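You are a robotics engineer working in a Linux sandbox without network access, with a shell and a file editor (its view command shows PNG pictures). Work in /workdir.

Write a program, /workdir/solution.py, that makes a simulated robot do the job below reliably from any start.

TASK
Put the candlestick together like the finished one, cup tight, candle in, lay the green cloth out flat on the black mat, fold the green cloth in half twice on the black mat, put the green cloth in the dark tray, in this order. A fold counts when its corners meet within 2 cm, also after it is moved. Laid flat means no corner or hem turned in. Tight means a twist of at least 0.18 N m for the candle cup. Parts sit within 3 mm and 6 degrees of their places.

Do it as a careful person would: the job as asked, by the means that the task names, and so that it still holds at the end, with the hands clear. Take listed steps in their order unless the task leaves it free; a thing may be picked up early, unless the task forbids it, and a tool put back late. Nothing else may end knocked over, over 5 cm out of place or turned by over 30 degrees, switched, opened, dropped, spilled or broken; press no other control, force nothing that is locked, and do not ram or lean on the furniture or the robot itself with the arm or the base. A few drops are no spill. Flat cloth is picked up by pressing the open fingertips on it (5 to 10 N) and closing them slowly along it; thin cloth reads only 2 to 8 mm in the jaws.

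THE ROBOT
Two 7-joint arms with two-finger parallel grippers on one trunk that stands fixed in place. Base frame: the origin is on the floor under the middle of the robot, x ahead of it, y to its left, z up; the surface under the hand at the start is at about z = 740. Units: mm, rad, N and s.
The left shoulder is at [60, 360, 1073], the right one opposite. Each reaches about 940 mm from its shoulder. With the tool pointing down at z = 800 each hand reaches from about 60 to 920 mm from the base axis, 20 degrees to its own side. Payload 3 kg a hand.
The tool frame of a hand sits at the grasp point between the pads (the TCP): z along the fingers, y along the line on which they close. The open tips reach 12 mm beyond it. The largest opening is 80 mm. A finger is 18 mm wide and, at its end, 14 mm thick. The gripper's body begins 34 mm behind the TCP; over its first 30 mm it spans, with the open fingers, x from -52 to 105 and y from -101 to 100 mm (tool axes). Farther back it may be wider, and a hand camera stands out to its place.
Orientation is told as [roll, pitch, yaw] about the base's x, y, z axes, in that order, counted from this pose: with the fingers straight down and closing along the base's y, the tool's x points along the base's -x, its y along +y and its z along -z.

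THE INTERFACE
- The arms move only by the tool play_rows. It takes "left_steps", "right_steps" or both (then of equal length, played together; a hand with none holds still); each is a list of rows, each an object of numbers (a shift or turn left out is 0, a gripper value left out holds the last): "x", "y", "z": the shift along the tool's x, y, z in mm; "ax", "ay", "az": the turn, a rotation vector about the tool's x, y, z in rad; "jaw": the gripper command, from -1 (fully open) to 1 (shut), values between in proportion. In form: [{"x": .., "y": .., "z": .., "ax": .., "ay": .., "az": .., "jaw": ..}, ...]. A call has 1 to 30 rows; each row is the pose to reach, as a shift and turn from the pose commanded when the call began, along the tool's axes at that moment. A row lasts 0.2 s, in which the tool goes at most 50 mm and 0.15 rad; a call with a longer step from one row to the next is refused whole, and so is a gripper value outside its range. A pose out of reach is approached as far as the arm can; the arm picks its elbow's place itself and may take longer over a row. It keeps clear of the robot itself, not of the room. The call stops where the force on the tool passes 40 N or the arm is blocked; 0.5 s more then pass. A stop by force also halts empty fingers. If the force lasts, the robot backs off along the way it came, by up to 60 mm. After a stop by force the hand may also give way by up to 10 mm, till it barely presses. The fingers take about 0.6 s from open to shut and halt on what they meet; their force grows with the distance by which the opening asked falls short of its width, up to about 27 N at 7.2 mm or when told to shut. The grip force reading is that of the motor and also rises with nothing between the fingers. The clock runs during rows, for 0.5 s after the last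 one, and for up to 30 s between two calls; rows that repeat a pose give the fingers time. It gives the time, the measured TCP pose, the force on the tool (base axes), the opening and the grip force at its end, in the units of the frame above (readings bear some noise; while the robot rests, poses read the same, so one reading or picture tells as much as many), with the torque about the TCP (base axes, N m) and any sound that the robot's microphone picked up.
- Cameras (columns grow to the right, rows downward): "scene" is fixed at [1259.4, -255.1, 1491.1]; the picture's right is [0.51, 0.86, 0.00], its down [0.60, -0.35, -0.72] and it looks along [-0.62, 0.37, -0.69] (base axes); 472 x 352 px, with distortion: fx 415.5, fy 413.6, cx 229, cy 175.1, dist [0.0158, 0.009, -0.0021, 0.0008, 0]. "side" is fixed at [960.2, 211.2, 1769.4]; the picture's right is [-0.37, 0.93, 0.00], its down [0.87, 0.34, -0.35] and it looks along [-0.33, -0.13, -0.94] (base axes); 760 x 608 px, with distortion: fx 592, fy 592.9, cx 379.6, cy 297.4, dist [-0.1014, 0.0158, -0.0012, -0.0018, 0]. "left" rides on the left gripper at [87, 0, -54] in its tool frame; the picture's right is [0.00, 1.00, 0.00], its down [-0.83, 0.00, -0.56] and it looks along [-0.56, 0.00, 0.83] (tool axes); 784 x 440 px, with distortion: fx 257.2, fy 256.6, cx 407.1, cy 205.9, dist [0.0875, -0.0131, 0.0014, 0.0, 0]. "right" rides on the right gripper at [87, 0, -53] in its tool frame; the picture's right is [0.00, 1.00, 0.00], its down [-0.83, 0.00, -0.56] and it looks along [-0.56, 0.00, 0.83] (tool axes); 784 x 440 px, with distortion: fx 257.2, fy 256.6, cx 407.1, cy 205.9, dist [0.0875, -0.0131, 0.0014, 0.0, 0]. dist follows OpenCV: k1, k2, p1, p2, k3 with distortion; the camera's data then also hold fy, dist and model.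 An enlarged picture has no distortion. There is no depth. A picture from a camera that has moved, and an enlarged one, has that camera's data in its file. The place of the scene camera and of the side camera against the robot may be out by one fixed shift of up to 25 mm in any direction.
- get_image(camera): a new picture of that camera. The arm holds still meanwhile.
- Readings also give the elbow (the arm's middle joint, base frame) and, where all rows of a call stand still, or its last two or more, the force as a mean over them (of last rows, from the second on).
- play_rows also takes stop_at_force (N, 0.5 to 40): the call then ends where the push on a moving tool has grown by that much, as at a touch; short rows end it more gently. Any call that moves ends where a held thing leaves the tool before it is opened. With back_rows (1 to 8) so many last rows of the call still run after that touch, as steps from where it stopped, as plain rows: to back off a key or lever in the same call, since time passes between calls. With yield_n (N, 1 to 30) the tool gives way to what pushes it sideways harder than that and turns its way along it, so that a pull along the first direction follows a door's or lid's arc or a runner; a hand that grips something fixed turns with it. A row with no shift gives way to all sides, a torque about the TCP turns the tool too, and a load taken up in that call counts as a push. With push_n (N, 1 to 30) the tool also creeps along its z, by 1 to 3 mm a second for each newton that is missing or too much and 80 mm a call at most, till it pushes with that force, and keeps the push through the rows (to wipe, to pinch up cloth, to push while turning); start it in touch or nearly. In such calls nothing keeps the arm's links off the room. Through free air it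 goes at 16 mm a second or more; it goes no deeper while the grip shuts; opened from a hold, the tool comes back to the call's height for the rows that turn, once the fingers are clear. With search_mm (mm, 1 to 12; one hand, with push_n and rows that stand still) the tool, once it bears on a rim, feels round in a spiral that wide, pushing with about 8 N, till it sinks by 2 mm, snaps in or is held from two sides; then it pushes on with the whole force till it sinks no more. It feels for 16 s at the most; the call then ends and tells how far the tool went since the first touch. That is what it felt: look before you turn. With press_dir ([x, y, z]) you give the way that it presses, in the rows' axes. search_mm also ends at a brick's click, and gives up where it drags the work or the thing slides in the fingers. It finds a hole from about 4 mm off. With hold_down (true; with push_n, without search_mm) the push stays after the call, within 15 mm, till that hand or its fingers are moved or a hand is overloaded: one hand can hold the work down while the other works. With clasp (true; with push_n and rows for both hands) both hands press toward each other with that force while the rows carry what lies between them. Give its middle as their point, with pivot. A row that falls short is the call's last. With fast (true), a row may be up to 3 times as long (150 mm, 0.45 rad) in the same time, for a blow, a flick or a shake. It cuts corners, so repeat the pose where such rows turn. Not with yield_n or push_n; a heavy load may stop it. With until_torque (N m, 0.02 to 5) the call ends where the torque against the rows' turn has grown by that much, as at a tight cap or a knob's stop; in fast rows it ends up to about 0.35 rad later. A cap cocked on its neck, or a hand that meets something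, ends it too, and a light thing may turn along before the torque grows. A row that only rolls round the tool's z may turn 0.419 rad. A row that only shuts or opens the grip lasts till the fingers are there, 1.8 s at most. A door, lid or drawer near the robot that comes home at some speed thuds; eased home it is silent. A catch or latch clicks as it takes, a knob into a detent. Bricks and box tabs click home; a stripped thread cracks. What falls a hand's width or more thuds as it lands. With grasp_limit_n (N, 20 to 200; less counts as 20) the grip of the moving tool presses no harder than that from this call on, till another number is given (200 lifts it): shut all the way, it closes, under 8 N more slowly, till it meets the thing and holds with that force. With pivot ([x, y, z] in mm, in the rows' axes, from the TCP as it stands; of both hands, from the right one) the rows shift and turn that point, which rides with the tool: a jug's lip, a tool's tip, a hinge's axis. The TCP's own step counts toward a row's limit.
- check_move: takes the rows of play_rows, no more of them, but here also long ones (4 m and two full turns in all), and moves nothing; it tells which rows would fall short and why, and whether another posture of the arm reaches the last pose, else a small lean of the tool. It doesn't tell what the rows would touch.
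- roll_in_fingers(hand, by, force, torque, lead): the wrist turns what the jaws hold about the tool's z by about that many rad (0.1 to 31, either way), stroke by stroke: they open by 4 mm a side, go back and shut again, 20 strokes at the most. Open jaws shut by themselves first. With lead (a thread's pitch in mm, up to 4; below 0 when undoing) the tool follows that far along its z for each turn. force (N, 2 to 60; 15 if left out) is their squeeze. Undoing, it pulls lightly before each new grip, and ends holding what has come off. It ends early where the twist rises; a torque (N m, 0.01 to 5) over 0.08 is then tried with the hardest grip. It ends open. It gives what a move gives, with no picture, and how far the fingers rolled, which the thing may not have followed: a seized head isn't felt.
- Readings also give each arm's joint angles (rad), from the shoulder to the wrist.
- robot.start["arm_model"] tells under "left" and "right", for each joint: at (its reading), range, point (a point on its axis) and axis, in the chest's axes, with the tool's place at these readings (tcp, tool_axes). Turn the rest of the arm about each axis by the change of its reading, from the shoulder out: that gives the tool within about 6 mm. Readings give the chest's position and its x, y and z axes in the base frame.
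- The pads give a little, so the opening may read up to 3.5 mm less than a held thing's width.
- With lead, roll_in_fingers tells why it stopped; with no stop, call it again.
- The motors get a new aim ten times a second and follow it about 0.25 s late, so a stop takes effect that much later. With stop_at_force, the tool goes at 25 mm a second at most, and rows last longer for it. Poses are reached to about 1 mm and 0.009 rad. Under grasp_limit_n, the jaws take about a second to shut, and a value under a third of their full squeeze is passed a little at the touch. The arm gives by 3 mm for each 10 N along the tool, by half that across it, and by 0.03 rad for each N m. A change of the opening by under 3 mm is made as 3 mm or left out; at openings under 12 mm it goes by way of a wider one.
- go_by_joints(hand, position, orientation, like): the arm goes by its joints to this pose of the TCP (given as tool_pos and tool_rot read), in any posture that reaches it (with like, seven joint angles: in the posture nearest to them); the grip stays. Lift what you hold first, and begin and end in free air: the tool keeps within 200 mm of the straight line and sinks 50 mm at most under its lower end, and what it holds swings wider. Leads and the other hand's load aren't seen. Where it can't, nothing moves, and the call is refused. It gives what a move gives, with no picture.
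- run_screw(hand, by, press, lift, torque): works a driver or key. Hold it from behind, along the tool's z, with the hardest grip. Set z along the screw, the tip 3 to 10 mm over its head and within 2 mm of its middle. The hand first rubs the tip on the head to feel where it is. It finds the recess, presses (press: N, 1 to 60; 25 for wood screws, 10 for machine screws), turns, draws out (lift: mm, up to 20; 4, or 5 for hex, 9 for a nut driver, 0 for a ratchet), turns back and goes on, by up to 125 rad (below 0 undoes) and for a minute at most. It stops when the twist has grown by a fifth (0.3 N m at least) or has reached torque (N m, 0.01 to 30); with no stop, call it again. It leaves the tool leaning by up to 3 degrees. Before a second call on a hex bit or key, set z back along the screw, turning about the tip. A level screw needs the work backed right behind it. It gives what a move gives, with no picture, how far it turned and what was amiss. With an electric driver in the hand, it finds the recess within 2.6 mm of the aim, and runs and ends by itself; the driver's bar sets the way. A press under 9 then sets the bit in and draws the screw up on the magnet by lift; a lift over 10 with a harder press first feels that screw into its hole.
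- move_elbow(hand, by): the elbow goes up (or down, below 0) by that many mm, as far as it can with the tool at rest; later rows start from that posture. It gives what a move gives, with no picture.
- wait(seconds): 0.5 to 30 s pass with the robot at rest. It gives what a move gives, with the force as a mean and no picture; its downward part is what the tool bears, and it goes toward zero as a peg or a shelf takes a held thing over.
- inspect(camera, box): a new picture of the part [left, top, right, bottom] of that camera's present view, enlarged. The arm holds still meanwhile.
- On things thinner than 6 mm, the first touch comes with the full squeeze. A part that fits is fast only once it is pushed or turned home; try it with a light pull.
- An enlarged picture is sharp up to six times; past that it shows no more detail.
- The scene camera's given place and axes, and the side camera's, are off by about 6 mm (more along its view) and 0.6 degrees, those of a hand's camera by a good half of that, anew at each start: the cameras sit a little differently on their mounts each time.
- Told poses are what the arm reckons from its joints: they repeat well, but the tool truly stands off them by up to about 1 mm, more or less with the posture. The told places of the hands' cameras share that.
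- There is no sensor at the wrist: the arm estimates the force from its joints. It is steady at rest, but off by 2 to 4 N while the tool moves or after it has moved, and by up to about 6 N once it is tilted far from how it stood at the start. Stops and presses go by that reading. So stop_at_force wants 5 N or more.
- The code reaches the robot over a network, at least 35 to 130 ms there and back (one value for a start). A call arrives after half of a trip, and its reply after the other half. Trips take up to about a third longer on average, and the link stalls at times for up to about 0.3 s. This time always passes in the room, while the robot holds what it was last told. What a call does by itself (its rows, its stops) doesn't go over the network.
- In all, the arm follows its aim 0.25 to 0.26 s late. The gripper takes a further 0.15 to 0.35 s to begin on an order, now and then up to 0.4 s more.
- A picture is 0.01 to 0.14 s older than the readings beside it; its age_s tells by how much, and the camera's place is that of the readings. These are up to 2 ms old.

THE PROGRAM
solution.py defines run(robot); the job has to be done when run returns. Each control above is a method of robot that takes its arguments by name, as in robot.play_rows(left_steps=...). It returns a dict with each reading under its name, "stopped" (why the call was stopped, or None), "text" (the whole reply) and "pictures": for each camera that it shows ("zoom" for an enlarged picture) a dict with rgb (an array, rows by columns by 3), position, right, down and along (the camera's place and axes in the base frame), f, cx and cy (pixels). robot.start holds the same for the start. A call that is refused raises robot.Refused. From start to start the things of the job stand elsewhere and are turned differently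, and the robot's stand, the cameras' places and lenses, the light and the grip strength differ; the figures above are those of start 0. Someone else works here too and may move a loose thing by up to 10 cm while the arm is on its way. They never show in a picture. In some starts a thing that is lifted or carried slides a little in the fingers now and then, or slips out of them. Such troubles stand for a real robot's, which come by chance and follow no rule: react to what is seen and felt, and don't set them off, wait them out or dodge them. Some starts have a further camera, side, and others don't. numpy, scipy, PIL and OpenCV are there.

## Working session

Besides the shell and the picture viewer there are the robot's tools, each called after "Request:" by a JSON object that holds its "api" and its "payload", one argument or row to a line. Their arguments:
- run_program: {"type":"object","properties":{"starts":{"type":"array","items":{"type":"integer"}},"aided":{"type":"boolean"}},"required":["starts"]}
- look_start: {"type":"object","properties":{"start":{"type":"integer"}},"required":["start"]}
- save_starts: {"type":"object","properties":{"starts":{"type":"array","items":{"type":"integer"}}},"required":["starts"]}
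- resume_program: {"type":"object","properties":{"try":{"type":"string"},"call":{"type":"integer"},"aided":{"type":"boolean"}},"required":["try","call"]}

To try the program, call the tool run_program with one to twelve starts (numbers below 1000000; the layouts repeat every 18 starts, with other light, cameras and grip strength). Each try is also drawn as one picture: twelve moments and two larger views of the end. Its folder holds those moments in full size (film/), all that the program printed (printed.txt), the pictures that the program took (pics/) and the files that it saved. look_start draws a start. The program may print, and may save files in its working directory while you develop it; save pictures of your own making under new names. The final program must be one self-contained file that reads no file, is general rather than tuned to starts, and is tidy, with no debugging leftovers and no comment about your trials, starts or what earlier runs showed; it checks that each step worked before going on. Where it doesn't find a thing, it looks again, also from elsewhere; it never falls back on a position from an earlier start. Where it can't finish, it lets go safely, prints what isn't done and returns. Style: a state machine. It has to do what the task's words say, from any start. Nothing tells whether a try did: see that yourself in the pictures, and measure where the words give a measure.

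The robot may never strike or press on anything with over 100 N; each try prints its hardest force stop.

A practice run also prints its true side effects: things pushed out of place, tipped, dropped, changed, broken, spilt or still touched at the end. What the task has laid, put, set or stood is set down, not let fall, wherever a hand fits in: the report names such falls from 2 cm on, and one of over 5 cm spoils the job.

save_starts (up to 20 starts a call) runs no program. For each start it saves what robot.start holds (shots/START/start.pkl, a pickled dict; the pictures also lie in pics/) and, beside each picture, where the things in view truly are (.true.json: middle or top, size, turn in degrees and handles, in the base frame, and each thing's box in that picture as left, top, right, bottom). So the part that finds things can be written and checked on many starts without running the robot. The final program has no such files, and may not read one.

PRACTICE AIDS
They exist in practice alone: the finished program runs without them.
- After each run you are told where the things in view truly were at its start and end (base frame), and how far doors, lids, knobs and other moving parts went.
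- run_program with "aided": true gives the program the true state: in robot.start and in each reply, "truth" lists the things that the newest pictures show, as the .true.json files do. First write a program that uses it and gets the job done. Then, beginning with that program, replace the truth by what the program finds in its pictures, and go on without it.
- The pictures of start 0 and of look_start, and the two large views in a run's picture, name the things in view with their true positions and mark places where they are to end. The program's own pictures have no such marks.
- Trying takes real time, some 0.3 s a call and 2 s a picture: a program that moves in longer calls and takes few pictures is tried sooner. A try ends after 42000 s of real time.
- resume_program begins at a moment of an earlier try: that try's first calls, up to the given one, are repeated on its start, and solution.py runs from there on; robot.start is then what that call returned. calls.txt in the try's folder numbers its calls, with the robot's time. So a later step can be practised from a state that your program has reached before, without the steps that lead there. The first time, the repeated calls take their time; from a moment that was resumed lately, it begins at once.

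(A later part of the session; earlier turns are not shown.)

```bash
cd /workdir; cat src/50_bench.py src/90_job.py
```

```text
# ---------------------------------------------------------------------------------------------------------------
# Keeping clear of things
# ---------------------------------------------------------------------------------------------------------------

def hand_points(pose, opening, solids=slice(None)):
    return pose.place(np.concatenate(hand_skin(4 * math.ceil(opening / 4))[solids]))


def forearm_points(hand, pose):
    """The underside of the wrist and of the forearm, with the elbow up."""
    wrist = wrist_of(hand, pose)
    span = min(norm(wrist - SHOULDER[hand]), ARM_SPAN)
    line = unit(wrist - SHOULDER[hand])
    along = (UPPER_ARM ** 2 - FOREARM ** 2 + span ** 2) / (2 * span)
    elbow = SHOULDER[hand] + along * line + math.sqrt(max(UPPER_ARM ** 2 - along ** 2, 0)) * unit(UP - line[2] * line)
    spine = np.r_[np.linspace(pose.point - WRIST_BACK * pose.axes[:, 2], wrist, 5), np.linspace(wrist, elbow, 16)]
    aside = at(left_of(unit(line[:2])), 0.0)
    rib = np.array([88.0 * math.cos(a) * aside - 64.0 * math.sin(a) * UP for a in np.linspace(0, math.pi, 11)])
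    return (spine[:, None] + rib).reshape(-1, 3)


def gap_between_hands(poses, opening):
    left, right = (hand_points(poses[hand], opening)[::2] for hand in HANDS)
    return min(float(KDTree(left).query(right, distance_upper_bound=60.0)[0].min()), 60.0)


class Bench:
    """What is known of the table, and how the hands get about above it."""

    CRUISE = 320.0  # over the table: above all that stands within reach

    def __init__(self, robot):
        self.arms = Arms(robot)
        self.table_z = TABLE_GUESS
        self.mat = self.tray = None
        self.grid = Grid((400, -750), (1150, 850), 5.0)
        self.top = np.ones(self.grid.shape, bool)  # where the table is
        self.heights = np.zeros(self.grid.shape)  # of the things that are not to be moved
        self.padded = []  # the same and the tray's rim, with ever wider margins
        self.standing = {}  # the job's things, each as upright cylinders: (place, radius, height)

    @property
    def mat_z(self):
        return self.table_z + MAT_THICKNESS

    def spot(self, place):
        """The point of the table top, the mat or the tray's floor at a place."""
        if self.tray.outside(place) < 0:
            return at(place, self.table_z + TRAY_FLOOR)
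        return at(place, self.mat_z if self.mat.outside(place) < 0 else self.table_z)

    def room(self, points, ignore=()):
        """The least distance from these points to the things on the table, up to 30 mm."""
        height = points[:, 2] - self.table_z
        least = 30.0
        for margin, heights in self.padded:
            if np.any(height < self.grid.lookup(heights, points, -99.0)):
                least = margin - 5.0
                break
        for name, cylinders in self.standing.items():
            for place, radius, top in () if name in ignore else cylinders:
                aside, above = np.linalg.norm(points[:, :2] - place, axis=1) - radius, height - top
                distance = np.hypot(np.maximum(aside, 0), np.maximum(above, 0)) + np.minimum(np.maximum(aside, above), 0)
                least = min(least, float(distance.min()))
        return least

    def note_tray(self, tray):
        self.tray, outside = tray, tray.outside(self.grid.xy)
        heights = np.where((outside < 2.5) & (outside > -7.5), TRAY_RIM, self.heights)
        self.padded = [(margin, np.where(tall > 0, tall + margin, -99.0)) for margin in (0.0, 5.0, 10.0, 20.0, 30.0)
                       for tall in [cv2.dilate(heights, disc(margin / self.grid.cell))]]

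    def room_for(self, hand, pose, opening, ignore=()):
        return self.room(np.r_[hand_points(pose, opening), forearm_points(hand, pose)], ignore)

    def free_places(self, radius, wish, enough, ignore=()):
        """Places on the bare table for a round thing, best first: with enough room round it, and near a wish."""
        bare = self.top & (self.padded[0][1] < 0) & (self.mat.outside(self.grid.xy) > 0)
        room = (ndimage.distance_transform_edt(bare) - 0.5) * self.grid.cell
        for name, cylinders in self.standing.items():
            for place, wide, _ in () if name in ignore else cylinders:
                room = np.minimum(room, np.linalg.norm(self.grid.xy - place, axis=-1) - wide)
        places, room = self.grid.xy[room > radius + 4.0], room[room > radius + 4.0] - radius
        return places[np.argsort(0.05 * np.linalg.norm(places - wish, axis=1) - np.minimum(room, enough))]

    def resting(self, pose, opening, z, hover=0.0):
        """The pose raised or lowered till the fingertips hover over a plane, the rest of the hand clear of it."""
        tips = hand_points(pose, opening, slice(2))[:, 2].min() - z - hover
        body = hand_points(pose, opening, slice(2, None))[:, 2].min() - z - 6.0
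        return pose.moved(-UP * min(tips, body))

    def aloft(self, hand, point, yaw):
        pose = within_reach(hand, at(point, self.table_z + self.CRUISE), yaw, most=1.0)
        if pose is None:
            raise Setback("a place is out of reach")
        return pose

    def rise(self, *hands):
        """Straight up to cruising height."""
        low = [hand for hand in hands if self.arms.aim[hand].point[2] < self.table_z + self.CRUISE - 15.0]
        paths = {}
        for hand in low:
            here = self.arms.aim[hand]
            top = here.at_height(self.table_z + self.CRUISE)
            paths[hand] = [drawn_in(hand, here.blend(top, 0.4)), drawn_in(hand, top, 10.0)]
        if paths:
            self.arms.follow(paths, step=44.0)

    def parking(self, hand, yaw=None):
        side = 310.0 if hand == "left" else -390.0
        middle = 90.0 if self.mat is None else self.mat.centre[1]
        return Pose((530.0, middle + side, self.table_z + self.CRUISE), self.arms.aim[hand].yaw if yaw is None else yaw)

    def park(self, *hands):
        self.rise(*hands)
        away = [hand for hand in hands if norm(self.arms.aim[hand].point - self.parking(hand).point) > 20.0]
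        paths = {}
        for hand in away:
            spot = self.parking(hand)
            low, high = heading(hand, spot.point) + np.array(YAW_RANGE[hand])
            paths[hand] = [self.parking(hand, np.clip(spot.yaw, low, high))]
        if paths:
            self.arms.follow(paths, step=44.0)

    def cruise(self, hand, pose, **options):
        """Up, and across to a pose at cruising height; wide turns are made on the spot, where they go faster."""
        self.rise(hand)
        here = self.arms.aim[hand]
        turn = pose.yaw - here.yaw
        on_the_way = max(norm(pose.point - here.point) / 44.0 * Arms.TURN_PER_ROW - norm(pose.lean - here.lean), 0.3)
        first = here.turned(turn - math.copysign(on_the_way, turn))
        path = [first, pose] if abs(turn) > on_the_way + 0.5 and yaw_allowed(hand, first) else [pose]
        if self.arms.move(hand, *path, step=44.0, **options):
            raise Setback("the " + hand + " hand was stopped on its way")

    def overhead(self, hand, point, height=400.0):
        """The pose from which the hand's camera looks straight down on a point."""
        for lean in np.arange(0.4, 0.75, 0.05):
            pose = Pose(np.zeros(3), math.pi if hand == "right" else -math.pi, (lean, 0.0))
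            pose = pose.to(at(point, self.table_z + height) - pose.place([87.0, 0.0, -54.0]))
            if reach_left(hand, pose) > 8.0:
                return pose
        return self.overhead(hand, point - 20.0 * way(heading(hand, point)), height)

    def looks_from(self, hand, poses):
        self.park(*(other for other in HANDS if other != hand))
        views = []
        for pose in poses:
            self.cruise(hand, pose, width=80.0)
            views.append(self.arms.look(hand))
        return views

    def look_beside_mat(self, shift):
        """Views from all round of the table on the right of the mat."""
        middle = self.mat.centre + shift
        poses = [self.aloft("right", middle + offset, yaw) for offset, yaw in
                 (((-10, -150), -1.2), ((-130, -130), 0.0), ((-130, -360), 0.0), ((-90, -650), 1.4))]
        return self.looks_from("right", poses + [self.overhead("right", middle + [30, -310], 385.0)])

    def find_mat(self):
        views = [self.arms.look(hand) for hand in HANDS]
        for hand, yaw in itertools.product(HANDS, (0.0, -0.9, 0.9)):
            self.mat = find_mat(views, self.table_z)
            if self.mat:
                return views
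            views += self.looks_from(hand, [self.parking(hand, yaw)])
        raise Setback("the black mat is not to be seen")

    def touch_mat(self, views):
        """Feel the table's height, on a part of the mat that is in plain view."""
        arms, grid = self.arms, self.grid
        bare = seen_as(lambda view: black(view) & ~cloth_pixels(view), views, grid, self.mat_z)
        room = grid.cell * ndimage.distance_transform_edt(bare & (self.mat.outside(grid.xy) < 0))
        merit = np.minimum(room, 40.0) - 0.02 * np.linalg.norm(grid.xy - self.mat.place([-140.0, -40.0]), axis=-1)
        spot = grid.xy[np.unravel_index(np.argmax(merit), grid.shape)]
        touching = Pose(at(spot, self.mat_z + TIP), -1.1)
        self.cruise("right", self.aloft("right", spot, touching.yaw), width=0.0)
        arms.move("right", touching.moved(UP * 25.0))
        stopped = arms.move("right", touching.moved(-UP * 20.0), step=3.0, stop_at_force=8.0)
        felt = arms.pose("right").point[2] - TIP - MAT_THICKNESS
        self.rise("right")
        if not stopped:
            raise Setback("the table was not felt")
        self.table_z = felt

    def survey(self, shift):
        """Find the mat, the tray and all that stands about, and how the cameras sit.  Gives the parts' stances."""
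        self.rise(*HANDS)
        views = self.find_mat()
        middle = self.mat.centre + shift
        views += self.looks_from("left", [self.overhead("left", middle + [-15, 40]),
                                          self.aloft("left", middle + [-150, 300], 0.0)])
        self.park("left")
        self.touch_mat(views)
        beside = self.look_beside_mat(shift)
        views += beside + self.looks_from("right", [self.overhead("right", middle + [-15, -20]),
                                                    self.aloft("right", middle + [-20, -170], 1.57)])
        self.mat, self.arms.camera_error = fit_mat_and_cameras(views, self.mat, self.table_z)
        tray = find_tray(views, self.table_z)
        if tray is None:
            raise Setback("the dark tray is not to be seen")
        self.top, heights = map_table(views, self.mat, self.grid, self.table_z)
        parts = find_parts(beside, PARTS, self.table_z)
        for part, stance in parts.items():
            heights[np.linalg.norm(self.grid.xy - stance.place, axis=-1) < part.radius + 16.0] = 0.0
        heights[tray.outside(self.grid.xy) < 15.0] = 0.0
        self.heights = np.where(heights > 180.0, 280.0, heights)
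        self.note_tray(tray)
        return parts

    def check_tray(self):
        """See from where the left hand is whether the tray is still in its place, and follow it if not."""
        seen = find_tray([self.arms.look("left")], self.table_z)
        if seen is None or norm(seen.centre - self.tray.centre) > 15.0:
            above = self.overhead("left", (seen or self.tray).centre)
            self.note_tray(find_tray(self.looks_from("left", [above]), self.table_z) or self.tray)
# ---------------------------------------------------------------------------------------------------------------
# The state machine
# ---------------------------------------------------------------------------------------------------------------

class State(enum.IntEnum):
    SURVEY = enum.auto()
    STAND_FOOT = enum.auto()
    THREAD_PART = enum.auto()
    SET_ON_CUP = enum.auto()
    TIGHTEN_CUP = enum.auto()
    PUT_IN_CANDLE = enum.auto()
    JUDGE_CANDLESTICK = enum.auto()
    FIND_PARTS = enum.auto()  # after a setback with the candlestick
    JUDGE_OPEN_CLOTH = enum.auto()
    SPREAD = enum.auto()
    SMOOTH = enum.auto()
    FOLD_FIRST = enum.auto()
    JUDGE_STRIP = enum.auto()
    FOLD_SECOND = enum.auto()
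    JUDGE_PACKET = enum.auto()
    STOW = enum.auto()
    UNFOLD = enum.auto()  # after a fold that is not good enough
    PUT_CLOTH_DOWN = enum.auto()  # after a setback with the cloth
    END = enum.auto()


class Job:
    """Each state is the method of its name: it does one step, checks it and tells the next state."""

    STEPS = BUILT, FLAT, FOLDED, STOWED = ("put the candlestick together", "lay the green cloth out flat",
                                           "fold the green cloth twice", "put the green cloth in the dark tray")
    MOST_SETBACKS = 8  # of any one state, in a row
    MOST_FOLDS = 4  # tried on the cloth before it is laid out anew
    PATIENCE = 2500.0  # after so many seconds the cloth is put away as well as it comes
    TIME_LIMIT = 3100.0
    SIZES = ((292.0, 292.0), (150.0, 296.0), (152.0, 152.0))  # of the cloth's outline after no, one and two folds
    SLACK = (9.0, 13.0, 12.0)  # by how much each may be off
    ROUGHLY = 31.0  # so far off, it still is of that shape
    STANDING_UP = 11.0  # the most that a layer of the packet may show

    def __init__(self, robot):
        self.robot = robot
        self.bench = Bench(robot)
        self.stick = CandlestickWork(self.bench)
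        self.cloth = ClothWork(self.bench)
        self.done = dict.fromkeys(self.STEPS, False)
        self.setbacks = collections.Counter()
        self.shape = None  # the cloth as last seen
        self.folds = 0
        self.folds_tried = 0
        self.strip_good = False
        self.stowed = False
        self.curled = []  # the corners that want smoothing
        self.smoothed = False
        self.near_misses = 0  # how often the cloth lay open but not quite flat

    def run(self):
        state = State.SURVEY
        while state is not State.END and self.clock < self.TIME_LIMIT:
            state = self.attempt(state)
        self.let_go()
        if not all(self.done.values()):
            print("Not done as asked: " + "; ".join(step for step in self.STEPS if not self.done[step]) + ".")

    @property
    def clock(self):
        return self.bench.arms.reading["clock"]

    def attempt(self, state):
        """Run a state.  A refused move, or a picture that makes no sense, counts as a setback too."""
        try:
            following = getattr(self, state.name.lower())()
        except (Setback, self.robot.Refused, ValueError, IndexError) as trouble:
            print(f"{state.name}: {trouble}")
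            self.setbacks[state] += 1
            if self.setbacks[state] > self.MOST_SETBACKS:
                return State.END
            if state is State.SURVEY:
                return state
            return State.FIND_PARTS if state <= State.FIND_PARTS else State.PUT_CLOTH_DOWN
        self.setbacks[state] = 0
        return following

    def let_go(self):
        """Set down what is still held and take the hands clear."""
        if self.stick.held:
            self.attempt(State.FIND_PARTS)
        elif self.done[self.BUILT]:
            self.attempt(State.PUT_CLOTH_DOWN)
        with contextlib.suppress(self.robot.Refused):
            self.bench.park(*HANDS)

    # The candlestick ---------------------------------------------------------------------------------------------

    def survey(self):
        stances = self.bench.survey(20.0 * self.setbacks[State.SURVEY] * way(2.4 * self.setbacks[State.SURVEY]))
        for part, stance in stances.items():
            self.stick.note(part, stance.place, stance.lean)
        return State.STAND_FOOT if len(stances) == len(PARTS) else State.FIND_PARTS

    def next_on_candlestick(self):
        stick = self.stick
        if not stick.foot_stands_clear():
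            return State.STAND_FOOT
        if PAN not in stick.stack:
            return State.THREAD_PART
        if CUP not in stick.stack:
            return State.SET_ON_CUP
        if not stick.tight:
            return State.TIGHTEN_CUP
        return State.JUDGE_CANDLESTICK if CANDLE in stick.stack else State.PUT_IN_CANDLE

    def stand_foot(self):
        self.stick.stand_foot()
        return self.next_on_candlestick()

    def thread_part(self):
        self.stick.thread(PARTS[1 + len(self.stick.stack)])
        return self.next_on_candlestick()

    def set_on_cup(self):
        self.stick.set_on_cup()
        return self.next_on_candlestick()

    def tighten_cup(self):
        self.stick.tighten_cup()
        return self.next_on_candlestick()

    def put_in_candle(self):
        self.stick.put_in_candle()
        return self.next_on_candlestick()

    def judge_candlestick(self):
        self.stick.check_candle()
        self.done[self.BUILT] = True
        return State.JUDGE_OPEN_CLOTH

    def find_parts(self):
        self.stick.put_back()
        self.stick.find()
        return self.next_on_candlestick()

    # The cloth ---------------------------------------------------------------------------------------------------

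    def judge_cloth(self):
        return (State.JUDGE_OPEN_CLOTH, State.JUDGE_STRIP, State.JUDGE_PACKET)[self.folds]

    def misfit(self):
        return self.shape.misfit(self.SIZES[self.folds])

    def lies_on(self, ground, margin):
        return ground.outside(self.shape.outline).max() < margin

    def in_shape_on_mat(self):
        return self.misfit() < self.ROUGHLY and self.lies_on(self.bench.mat, 2.0)

    def fold_came_about(self):
        """Whether the cloth has the area that it should after the last fold; if not, that fold does not count."""
        if self.shape.area < 1.6 * math.prod(self.SIZES[self.folds]):
            return True
        self.folds -= 1
        return False

    @property
    def patient(self):
        return self.clock < self.PATIENCE

    def judge_open_cloth(self):
        self.shape = self.cloth.look("right", self.bench.mat.centre, 430.0)
        if not self.in_shape_on_mat() or self.folds_tried >= self.MOST_FOLDS:
            return State.SPREAD
        faults = self.shape.corner_faults()
        self.curled = np.flatnonzero(faults > self.SLACK[0] - 1.0)
        if len(self.curled) and not self.smoothed:
            return State.SMOOTH
        fault = max(faults.max(), 400.0 * (1.0 - self.shape.area / CLOTH_SIDE ** 2))
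        self.done[self.FLAT] = fault < self.SLACK[0] + min(self.near_misses, 4)
        if self.done[self.FLAT] or not self.patient:
            return State.FOLD_FIRST
        self.near_misses += 1
        return State.SPREAD

    def spread(self):
        self.smoothed, self.folds_tried = False, 0
        self.cloth.open_further(self.shape)
        return State.JUDGE_OPEN_CLOTH

    def smooth(self):
        self.smoothed = True
        self.cloth.smooth(self.shape, self.curled, 2 ** self.folds)
        return self.judge_cloth()

    def fold(self, work):
        self.folds, self.folds_tried, self.smoothed = self.folds + 1, self.folds_tried + 1, False
        work(self.shape)
        return self.judge_cloth()

    def fold_first(self):
        return self.fold(self.cloth.fold_first)

    def judge_strip(self):
        self.shape = self.cloth.look("left", self.bench.mat.centre + [-65.0, 0.0], 360.0)
        if not self.fold_came_about():
            return State.JUDGE_OPEN_CLOTH
        self.strip_good = self.misfit() < self.SLACK[1]
        if self.in_shape_on_mat() and self.folds_tried < self.MOST_FOLDS and (self.strip_good or not self.patient):
            return State.FOLD_SECOND
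        return State.UNFOLD

    def fold_second(self):
        return self.fold(self.cloth.fold_second)

    def judge_packet(self):
        bench = self.bench
        self.shape = self.cloth.look("left", bench.tray.centre if self.stowed else bench.mat.centre + [-60.0, 15.0], 290.0)
        if not self.stowed and not self.fold_came_about():
            return State.JUDGE_STRIP
        in_tray = self.lies_on(bench.tray, -6.0)
        good = self.strip_good and self.misfit() < self.SLACK[2] and (self.stowed or self.lies_on(bench.mat, 2.0))
        if good and not self.stowed and self.cloth.standing_up(self.shape) > self.STANDING_UP:
            if not self.smoothed:
                self.curled = [0]
                return State.SMOOTH
            good = False
        self.done[self.FOLDED], self.done[self.STOWED] = good, in_tray
        if self.patient and not good:
            return State.UNFOLD
        return State.END if in_tray else State.STOW

    def stow(self):
        self.bench.check_tray()
        self.cloth.stow(self.shape)
        self.stowed = True
        return State.JUDGE_PACKET

    def unfold(self):
        self.done.update(dict.fromkeys(self.STEPS[1:], False))
        self.folds, self.folds_tried, self.stowed, self.smoothed = 0, 0, False, False
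        self.cloth.shake_out(self.shape, [])
        return State.JUDGE_OPEN_CLOTH

    def put_cloth_down(self):
        self.cloth.put_down()
        return self.judge_cloth()


def run(robot):
    Job(robot).run()
```

```bash
cd /workdir; sed -n 1,300p src/60_candlestick.py
```

```text
# ---------------------------------------------------------------------------------------------------------------
# The candlestick
# ---------------------------------------------------------------------------------------------------------------

@dataclass
class Grasp:
    pose: Pose
    opening: float
    width: float  # that the fingers should find
    righting: np.ndarray = dataclasses.field(default_factory=lambda: np.zeros(2))  # the lean it can take off a part
    merit: float = 0.0
    room: float = 0.0


class CandlestickWork:
    """Stands the foot clear of the mat and builds on it, all with the right hand."""

    SEAT = {BALL: 28.0, STEM: 54.0, COLLAR: 104.0, PAN: 120.0, CUP: 131.0, CANDLE: 146.0}  # over the table
    LOOK = 215.0  # the TCP's height over the table when it locates a part
    PALM = 31.0  # the rod may reach this far into the hand
    THREAD = 24.0  # the cup turns this far before it begins to get tight
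    CUP_TRAVEL = 4.0  # and sinks so much meanwhile
    SLID = 24.0  # a held part may have slid so far down in the fingers
    PRESS = 20.0  # on the cup: it lets the foot stand a twist of 0.3 N m before it turns along
    TWIST = 0.21

    def __init__(self, bench):
        self.bench, self.arms = bench, bench.arms
        self.stances = {}  # of the foot and the loose parts
        self.stack = []  # what is on the foot
        self.held = None
        self.load = np.zeros((0, 3))  # the held part's rings, in the tool frame
        self.width = 0.0
        self.over_foot = None  # the part that would land on the foot if it slipped now
        self.foot_placed = False
        self.screwed = 0.0
        self.tight = False

    @property
    def hand(self):
        return self.arms.aim["right"]

    def holds(self):
        return abs(self.arms.width("right") - self.width) < 3.0

    def check_hold(self):
        if self.held and not self.holds():
            raise Setback("the " + self.held.name + " slipped out of the fingers")

    def move(self, *poses, **options):
        stopped = self.arms.move("right", *poses, **options)
        self.check_hold()
        if stopped:
            raise Setback("the right hand was stopped")

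    # Where the parts are -----------------------------------------------------------------------------------------

    def shape(self, part):
        """The foot's outline takes in the brass that is on it."""
        steps = list(part.profile)
        for upper in [upper for upper in self.stack if part is FOOT and upper.colour is brass]:
            seat = self.SEAT[upper] + self.CUP_TRAVEL * max(0.0, 1.0 - self.screwed / self.THREAD) * (upper is CUP)
            raised = [(seat + height, radius) for height, radius in upper.profile]
            steps += [step for step in raised if step[0] >= steps[-1][0] and step != steps[-1]]
        return dataclasses.replace(part, profile=tuple(steps))

    def note(self, part, place, lean=(0.0, 0.0)):
        """Keep a part's stance, and the room that it takes up."""
        stance = self.stances[part] = Stance(self.shape(part), self.bench.spot(place), lean)
        if stance.tilt:
            top = stance.points[..., 2].max() - self.bench.table_z
            heights = np.linspace(0.2, 0.8, math.ceil(part.height / 15.0)) * part.height
            self.bench.standing[part.name] = [(stance.on_axis(height)[:2], part.radius + 2.0, top) for height in heights]
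            return
        profile = stance.part.profile
        cylinders = [(max(low[1], high[1]), high[0]) for low, high in zip(profile, profile[1:])]
        if part is FOOT:
            cylinders += [(ROD_RADIUS, ROD_TOP)] + [(CANDLE.radius, self.SEAT[CANDLE] + WICK_TOP)] * (CANDLE in self.stack)
        if part is CANDLE:
            cylinders.append((2.0, WICK_TOP))
        self.bench.standing[part.name] = [(stance.place, radius, top) for radius, top in cylinders
                                          if not any(wider >= radius and taller > top for wider, taller in cylinders)]

    def forget(self, part):
        self.stances.pop(part, None)
        self.bench.standing.pop(part.name, None)

    def find(self):
        """Look for the foot and the loose parts, also from other places if need be."""
        wanted = {self.shape(part): part for part in PARTS if part not in self.stack}
        for shift in ((0.0, 0.0), (0.0, 130.0), (-30.0, -60.0)):
            found = find_parts(self.bench.look_beside_mat(shift), list(wanted), self.bench.table_z)
            for shape, stance in found.items():
                self.note(wanted[shape], stance.place, stance.lean)
            missing = [part for shape, part in wanted.items() if shape not in found]
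            if not missing:
                self.over_foot = None
                return
        if missing != [self.over_foot]:
            raise Setback("not to be seen: " + ", ".join(part.name for part in missing))
        self.seat(self.over_foot)

    def sight(self, part, reach, any_way_up=False):
        """Locate a part in an enlarged picture from where the hand is.  Tells how far off it was."""
        stance = self.stances[part]
        view = self.arms.zoom("right", stance.points.reshape(-1, 1, 3) + (reach + 5.0) * SQUARE)
        fit, seen = (locate_any_way_up([view], stance.part, stance.spot, reach) if any_way_up
                     else locate([view], stance, reach))
        if fit < (0.33 if part is FOOT else 0.45):
            raise Setback("the " + part.name + " is not where it was")
        self.note(part, seen.place, seen.lean)
        return norm(seen.place - stance.place)

    def sight_from_above(self, part, pose):
        for _ in range(3):
            before = self.stances[part].place
            self.travel(pose)
            if self.sight(part, 14.0, True) < 5.0:
                return
            pose = pose.moved(at(self.stances[part].place - before, 0.0))
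        raise Setback("the " + part.name + " does not stay in its place")

    def true_up_camera(self):
        """Seen from opposite sides the foot must be in one place: that tells the camera's error at this range."""
        views = []
        here = Pose(self.stances[FOOT].spot + self.LOOK * UP, self.hand.yaw)
        turned = [here.turned(turn) for turn in (-math.pi, math.pi, -2.5, 2.5)]
        for pose in (here, max(turned, key=lambda pose: yaw_allowed("right", pose))):
            self.sight_from_above(FOOT, pose)
            views.append((self.stances[FOOT].place, self.arms.pose("right").axes))
        (first, first_axes), (second, second_axes) = views
        error = np.linalg.solve((first_axes - second_axes)[:2, :2], first - second)
        if norm(error) < 3.0:
            shift = at(second_axes[:2, :2] @ error, 0.0)
            self.arms.camera_error["right"][:3] -= self.arms.lens("right").told_axes.T @ shift
            self.note(FOOT, second - shift[:2])

    # Choosing a grasp --------------------------------------------------------------------------------------------

    def leaning_poses(self, point, ahead, tilts, opening):
        """Poses that lean one way and close level on a point, raised a little if the table demands it."""
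        ground = self.bench.spot(point)[2]
        highest = max(point[2], ground + 10.0) + 7.5
        low = heading("right", point) + YAW_RANGE["right"][0]
        for flip, tilt in itertools.product((0.0, math.pi), tilts):
            pose = Pose(point, low + (ahead + flip - low) % (2 * math.pi), tilt * way(ahead))
            pose = pose.at_height(max(point[2], self.bench.resting(pose, opening, ground, 1.2).point[2]))
            if pose.point[2] < highest and yaw_allowed("right", pose) and reach_left("right", pose) >= 0.0:
                yield pose

    def standing_grasps(self, stance):
        """From straight above if the arm reaches that far, else leaning outward as little as may be."""
        part, out = stance.part, heading("right", stance.place)
        point = stance.on_axis(part.grip)
        poses = [Pose(point, out + turn) for turn in np.arange(*YAW_RANGE["right"], 0.17)]
        if reach_left("right", poses[0]) < 6.0:
            poses = [pose.moved(at(-4.0 * pose.lean, 0.0)) for turn in (0.0, -0.2, 0.2, -0.45, 0.45)
                     for pose in self.leaning_poses(point, out + turn, np.arange(0.1, 0.82, 0.05), 40.0)]
        return [Grasp(pose, part.width + spare, part.width, merit=0.2 * spare + 6.0 * min(pose.axes[2, 0], 0.0)
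                      - (0.5 * norm(pose.lean) or 0.8 * abs(pose.yaw - self.hand.yaw)))
                for pose in poses for spare in (20.0, 12.0)]

    def fallen_grasps(self, stance):
        """Best across the axis and leaning toward the bottom, for then the hand can right the part by leaning back."""
        part, bottom = stance.part, angle_of(stance.lean)
        height, width = part.waist
        if stance.tilt > 3.0:
            ways = [(angle, height, width, 0.0, True) for angle in np.arange(0.0, 6.2, 0.39)]
        else:
            ways = [(bottom + back + skew, height, width, skew, not skew and (part.reversible or not back))
                    for back in (0.0, math.pi) for skew in (0.0, -0.4, 0.4, -0.75, 0.75)]
            ways += [(bottom + side, part.height / 2, part.height, 0.2, False)
                     for side in (-ON_SIDE, ON_SIDE) if part.height < 60.0]
        grasps = []
        for ahead, height, width, skew, rights in ways:
            opening = min(width + 16.0 + 0.6 * part.height * abs(skew), 80.0)
            tilts = (0.0, 0.2, 0.4, 0.6, 0.8) + (0.44, 0.47, 0.5, 0.53, 0.56, 0.7, 0.85) * rights
            for pose in self.leaning_poses(stance.on_axis(height), ahead, tilts, opening):
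                turn = self.righting(stance, pose, way(ahead), opening) if rights else 0.0
                merit = 9.0 * turn - 6.0 * abs(skew) - max(norm(pose.lean), turn - norm(pose.lean))
                grasps.append(Grasp(pose, opening, width, turn * way(ahead), merit))
        return grasps

    def righting(self, stance, pose, ahead, opening):
        """How much of a quarter turn the hand can give a part and still set it down; nought if too little."""
        load = (stance.points - pose.point) @ pose.axes
        for turn in np.arange(min(stance.tilt, ON_SIDE), ON_SIDE - stance.part.slack - 0.01, -0.04):
            after = Pose(np.zeros(3), pose.yaw, pose.lean - turn * ahead)
            if self.bench.resting(after, opening, after.place(load)[..., 2].min(), 1.0).point[2] <= 0.0:
                return turn
        return 0.0

    def grasps(self, stance, ignore=()):
        """The grasps of a part, best first: with room all round."""
        grasps = self.fallen_grasps(stance) if stance.tilt else self.standing_grasps(stance)
        for grasp in grasps:
            grasp.room = self.bench.room_for("right", grasp.pose, grasp.opening, (stance.part.name, *ignore))
            grasp.merit += (min(grasp.room, 14.0) - 30.0 * (grasp.room < 4.0)
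                            + 0.3 * min(reach_left("right", grasp.pose), 10.0))
        return sorted(grasps, key=lambda grasp: -grasp.merit)

    def room_to_grasp(self, stance, ignore=()):
        return next((grasp.room for grasp in self.grasps(stance, ignore)), -math.inf)

    # Moving the parts --------------------------------------------------------------------------------------------

    def travel(self, goal, opening=None):
        """Up, across and down to a pose, no higher than is needed to keep the hand and its load clear of things."""
        bench, start = self.bench, self.hand
        width = max(self.arms.width("right"), opening or 0.0)
        load = self.load.reshape(-1, 3)[::2]
        count = math.ceil(max(norm((goal.point - start.point)[:2]) / 25.0, start.angle_to(goal) / 0.25)) + 1
        level = max(start.point[2], goal.point[2])
        for z in [*np.arange(level, bench.table_z + bench.CRUISE, 25.0), max(level, bench.table_z + bench.CRUISE)]:
            across = [start.blend(goal, share).at_height(z) for share in np.linspace(0.0, 1.0, count + 1)]
            swept = (np.r_[hand_points(pose, width), forearm_points("right", pose), pose.place(load)] for pose in across)
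            if all(bench.room(points) >= 12.0 and points[:, 2].min() > bench.table_z + 10.0 for points in swept):
                break
        step = 32.0 if self.held else 40.0
        path = [drawn_in("right", pose.at_height(z), 0.0) for pose in (start, goal)] + [goal]
        if abs(goal.yaw - start.yaw) > 0.6 and norm(path[1].point - path[0].point) < 8.0:
            self.move(path.pop(0), step=step, width=opening)
            self.arms.roll("right", goal.yaw - self.hand.yaw)
        moves = [pose for before, pose in zip([self.hand] + path, path)
                 if norm(pose.point - before.point) + pose.angle_to(before) > 1e-3]
        if moves:
            self.move(*moves, step=step, width=opening)

    def choose_grasp(self, part):
        for grasp in self.grasps(self.stances[part])[:12]:
            above = grasp.pose.moved(UP * 60.0)
            if grasp.room >= 2.0 and (not self.stances[part].tilt or self.arms.can_follow({"right": [above, grasp.pose]})):
                return grasp
        raise Setback("there is no room to grasp the " + part.name)

    def look_pose(self, part, grasp):
        """From where the camera sees a part well, on the way to a grasp."""
        pose, table_z = grasp.pose, self.bench.table_z
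        upright = Pose(at(pose.point, table_z + self.LOOK), pose.yaw)
        if reach_left("right", upright) > 6.0:
            return upright
        return pose.at_height(table_z + self.bench.CRUISE).moved(at(-250.0 * pose.lean, 0.0))

    def pick(self, part):
        """Look at the part from above and once more from close by, then take it."""
        arms = self.arms
        before, grasp = self.stances[part], self.choose_grasp(part)
        arms.jaws(grasp.opening, "right")
        self.sight_from_above(part, self.look_pose(part, grasp))
        stance = self.stances[part]
        if stance.tilt or before.tilt or norm(stance.place - before.place) > 3.0:
            grasp = self.choose_grasp(part)
        else:
            grasp.pose = grasp.pose.moved(stance.spot - before.spot)
        top = stance.points[..., 2].max() if stance.tilt else stance.spot[2] + {FOOT: ROD_TOP, CANDLE: WICK_TOP}.get(part, part.height)
        self.travel(grasp.pose.at_height(self.hand.point[2]), grasp.opening)
        self.move(grasp.pose.at_height(top + TIP + 12.0))
        if self.sight(part, 8.0) > 4.5:
            raise Setback("the " + part.name + " was moved")
        arms.move("right", grasp.pose, step=5.0, stop_at_force=9.0)
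        if self.hand.point[2] > grasp.pose.point[2] + 2.5:
            raise Setback("the fingers came down on something")
        if not grasp.pose.lean.any() and not stance.tilt:
            arms.centre("right", np.zeros(3), stance.place)
        arms.jaws(0.0, "right", grasp_limit_n=200.0)
        self.width = arms.width("right")
        if not -4.0 < self.width - grasp.width < (18.0 if stance.tilt else 4.0):
            self.let_go(grasp.opening)
            raise Setback("the fingers missed the " + part.name)
        pose = arms.pose("right")
        gripped = stance.on_axis(part.waist[0] if stance.tilt else part.grip)
        self.held, self.load = part, (stance.points - pose.point) @ pose.axes
        self.load[..., 1] -= pose.axes[:, 1] @ (gripped - pose.point)
        self.forget(part)
        self.move(self.hand.moved(UP * 12.0), step=12.0)
        return grasp

    def over(self, place, height, pose=None):
        """The pose, turned like a given one or the present one, that has the held part at a height over a place."""
        low, high = heading("right", place) + np.array(YAW_RANGE["right"])
        pose = pose or self.hand.swung(np.clip(self.hand.yaw, low - 0.05, high + 0.05) - self.hand.yaw)
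        points = self.load @ pose.axes.T
        return pose.to(self.bench.spot(place) + height * UP - at(points.mean((0, 1)), points[..., 2].min()))

    def let_go(self, opening):
        self.arms.jaws(opening, "right")
        self.held, self.load = None, np.zeros((0, 3))
        self.arms.move("right", self.hand.moved(UP * 30.0), step=15.0)
        self.move(self.hand.at_height(max(self.hand.point[2] + 20.0, self.bench.table_z + self.LOOK)))

    def lean_of_load(self, pose):
        """The held part's lean, were the hand in this pose."""
        bottom = unit(pose.axes @ (self.load[0] - self.load[-1]).mean(0))
        bottom *= -1.0 if self.held.reversible and bottom[2] > 0.7 else 1.0
        tilt = math.acos(np.clip(-bottom[2], -1.0, 1.0))
        nearest = min((0.0, *self.held.falls), key=lambda rest: abs(rest - tilt) - 0.2 * (rest == 0.0))
        return nearest * way(angle_of(bottom))

    def ways_down(self, turned, fallen, suits, wish, enough):
        """Places for the held part and poses of the hand that fit there, best first."""
```

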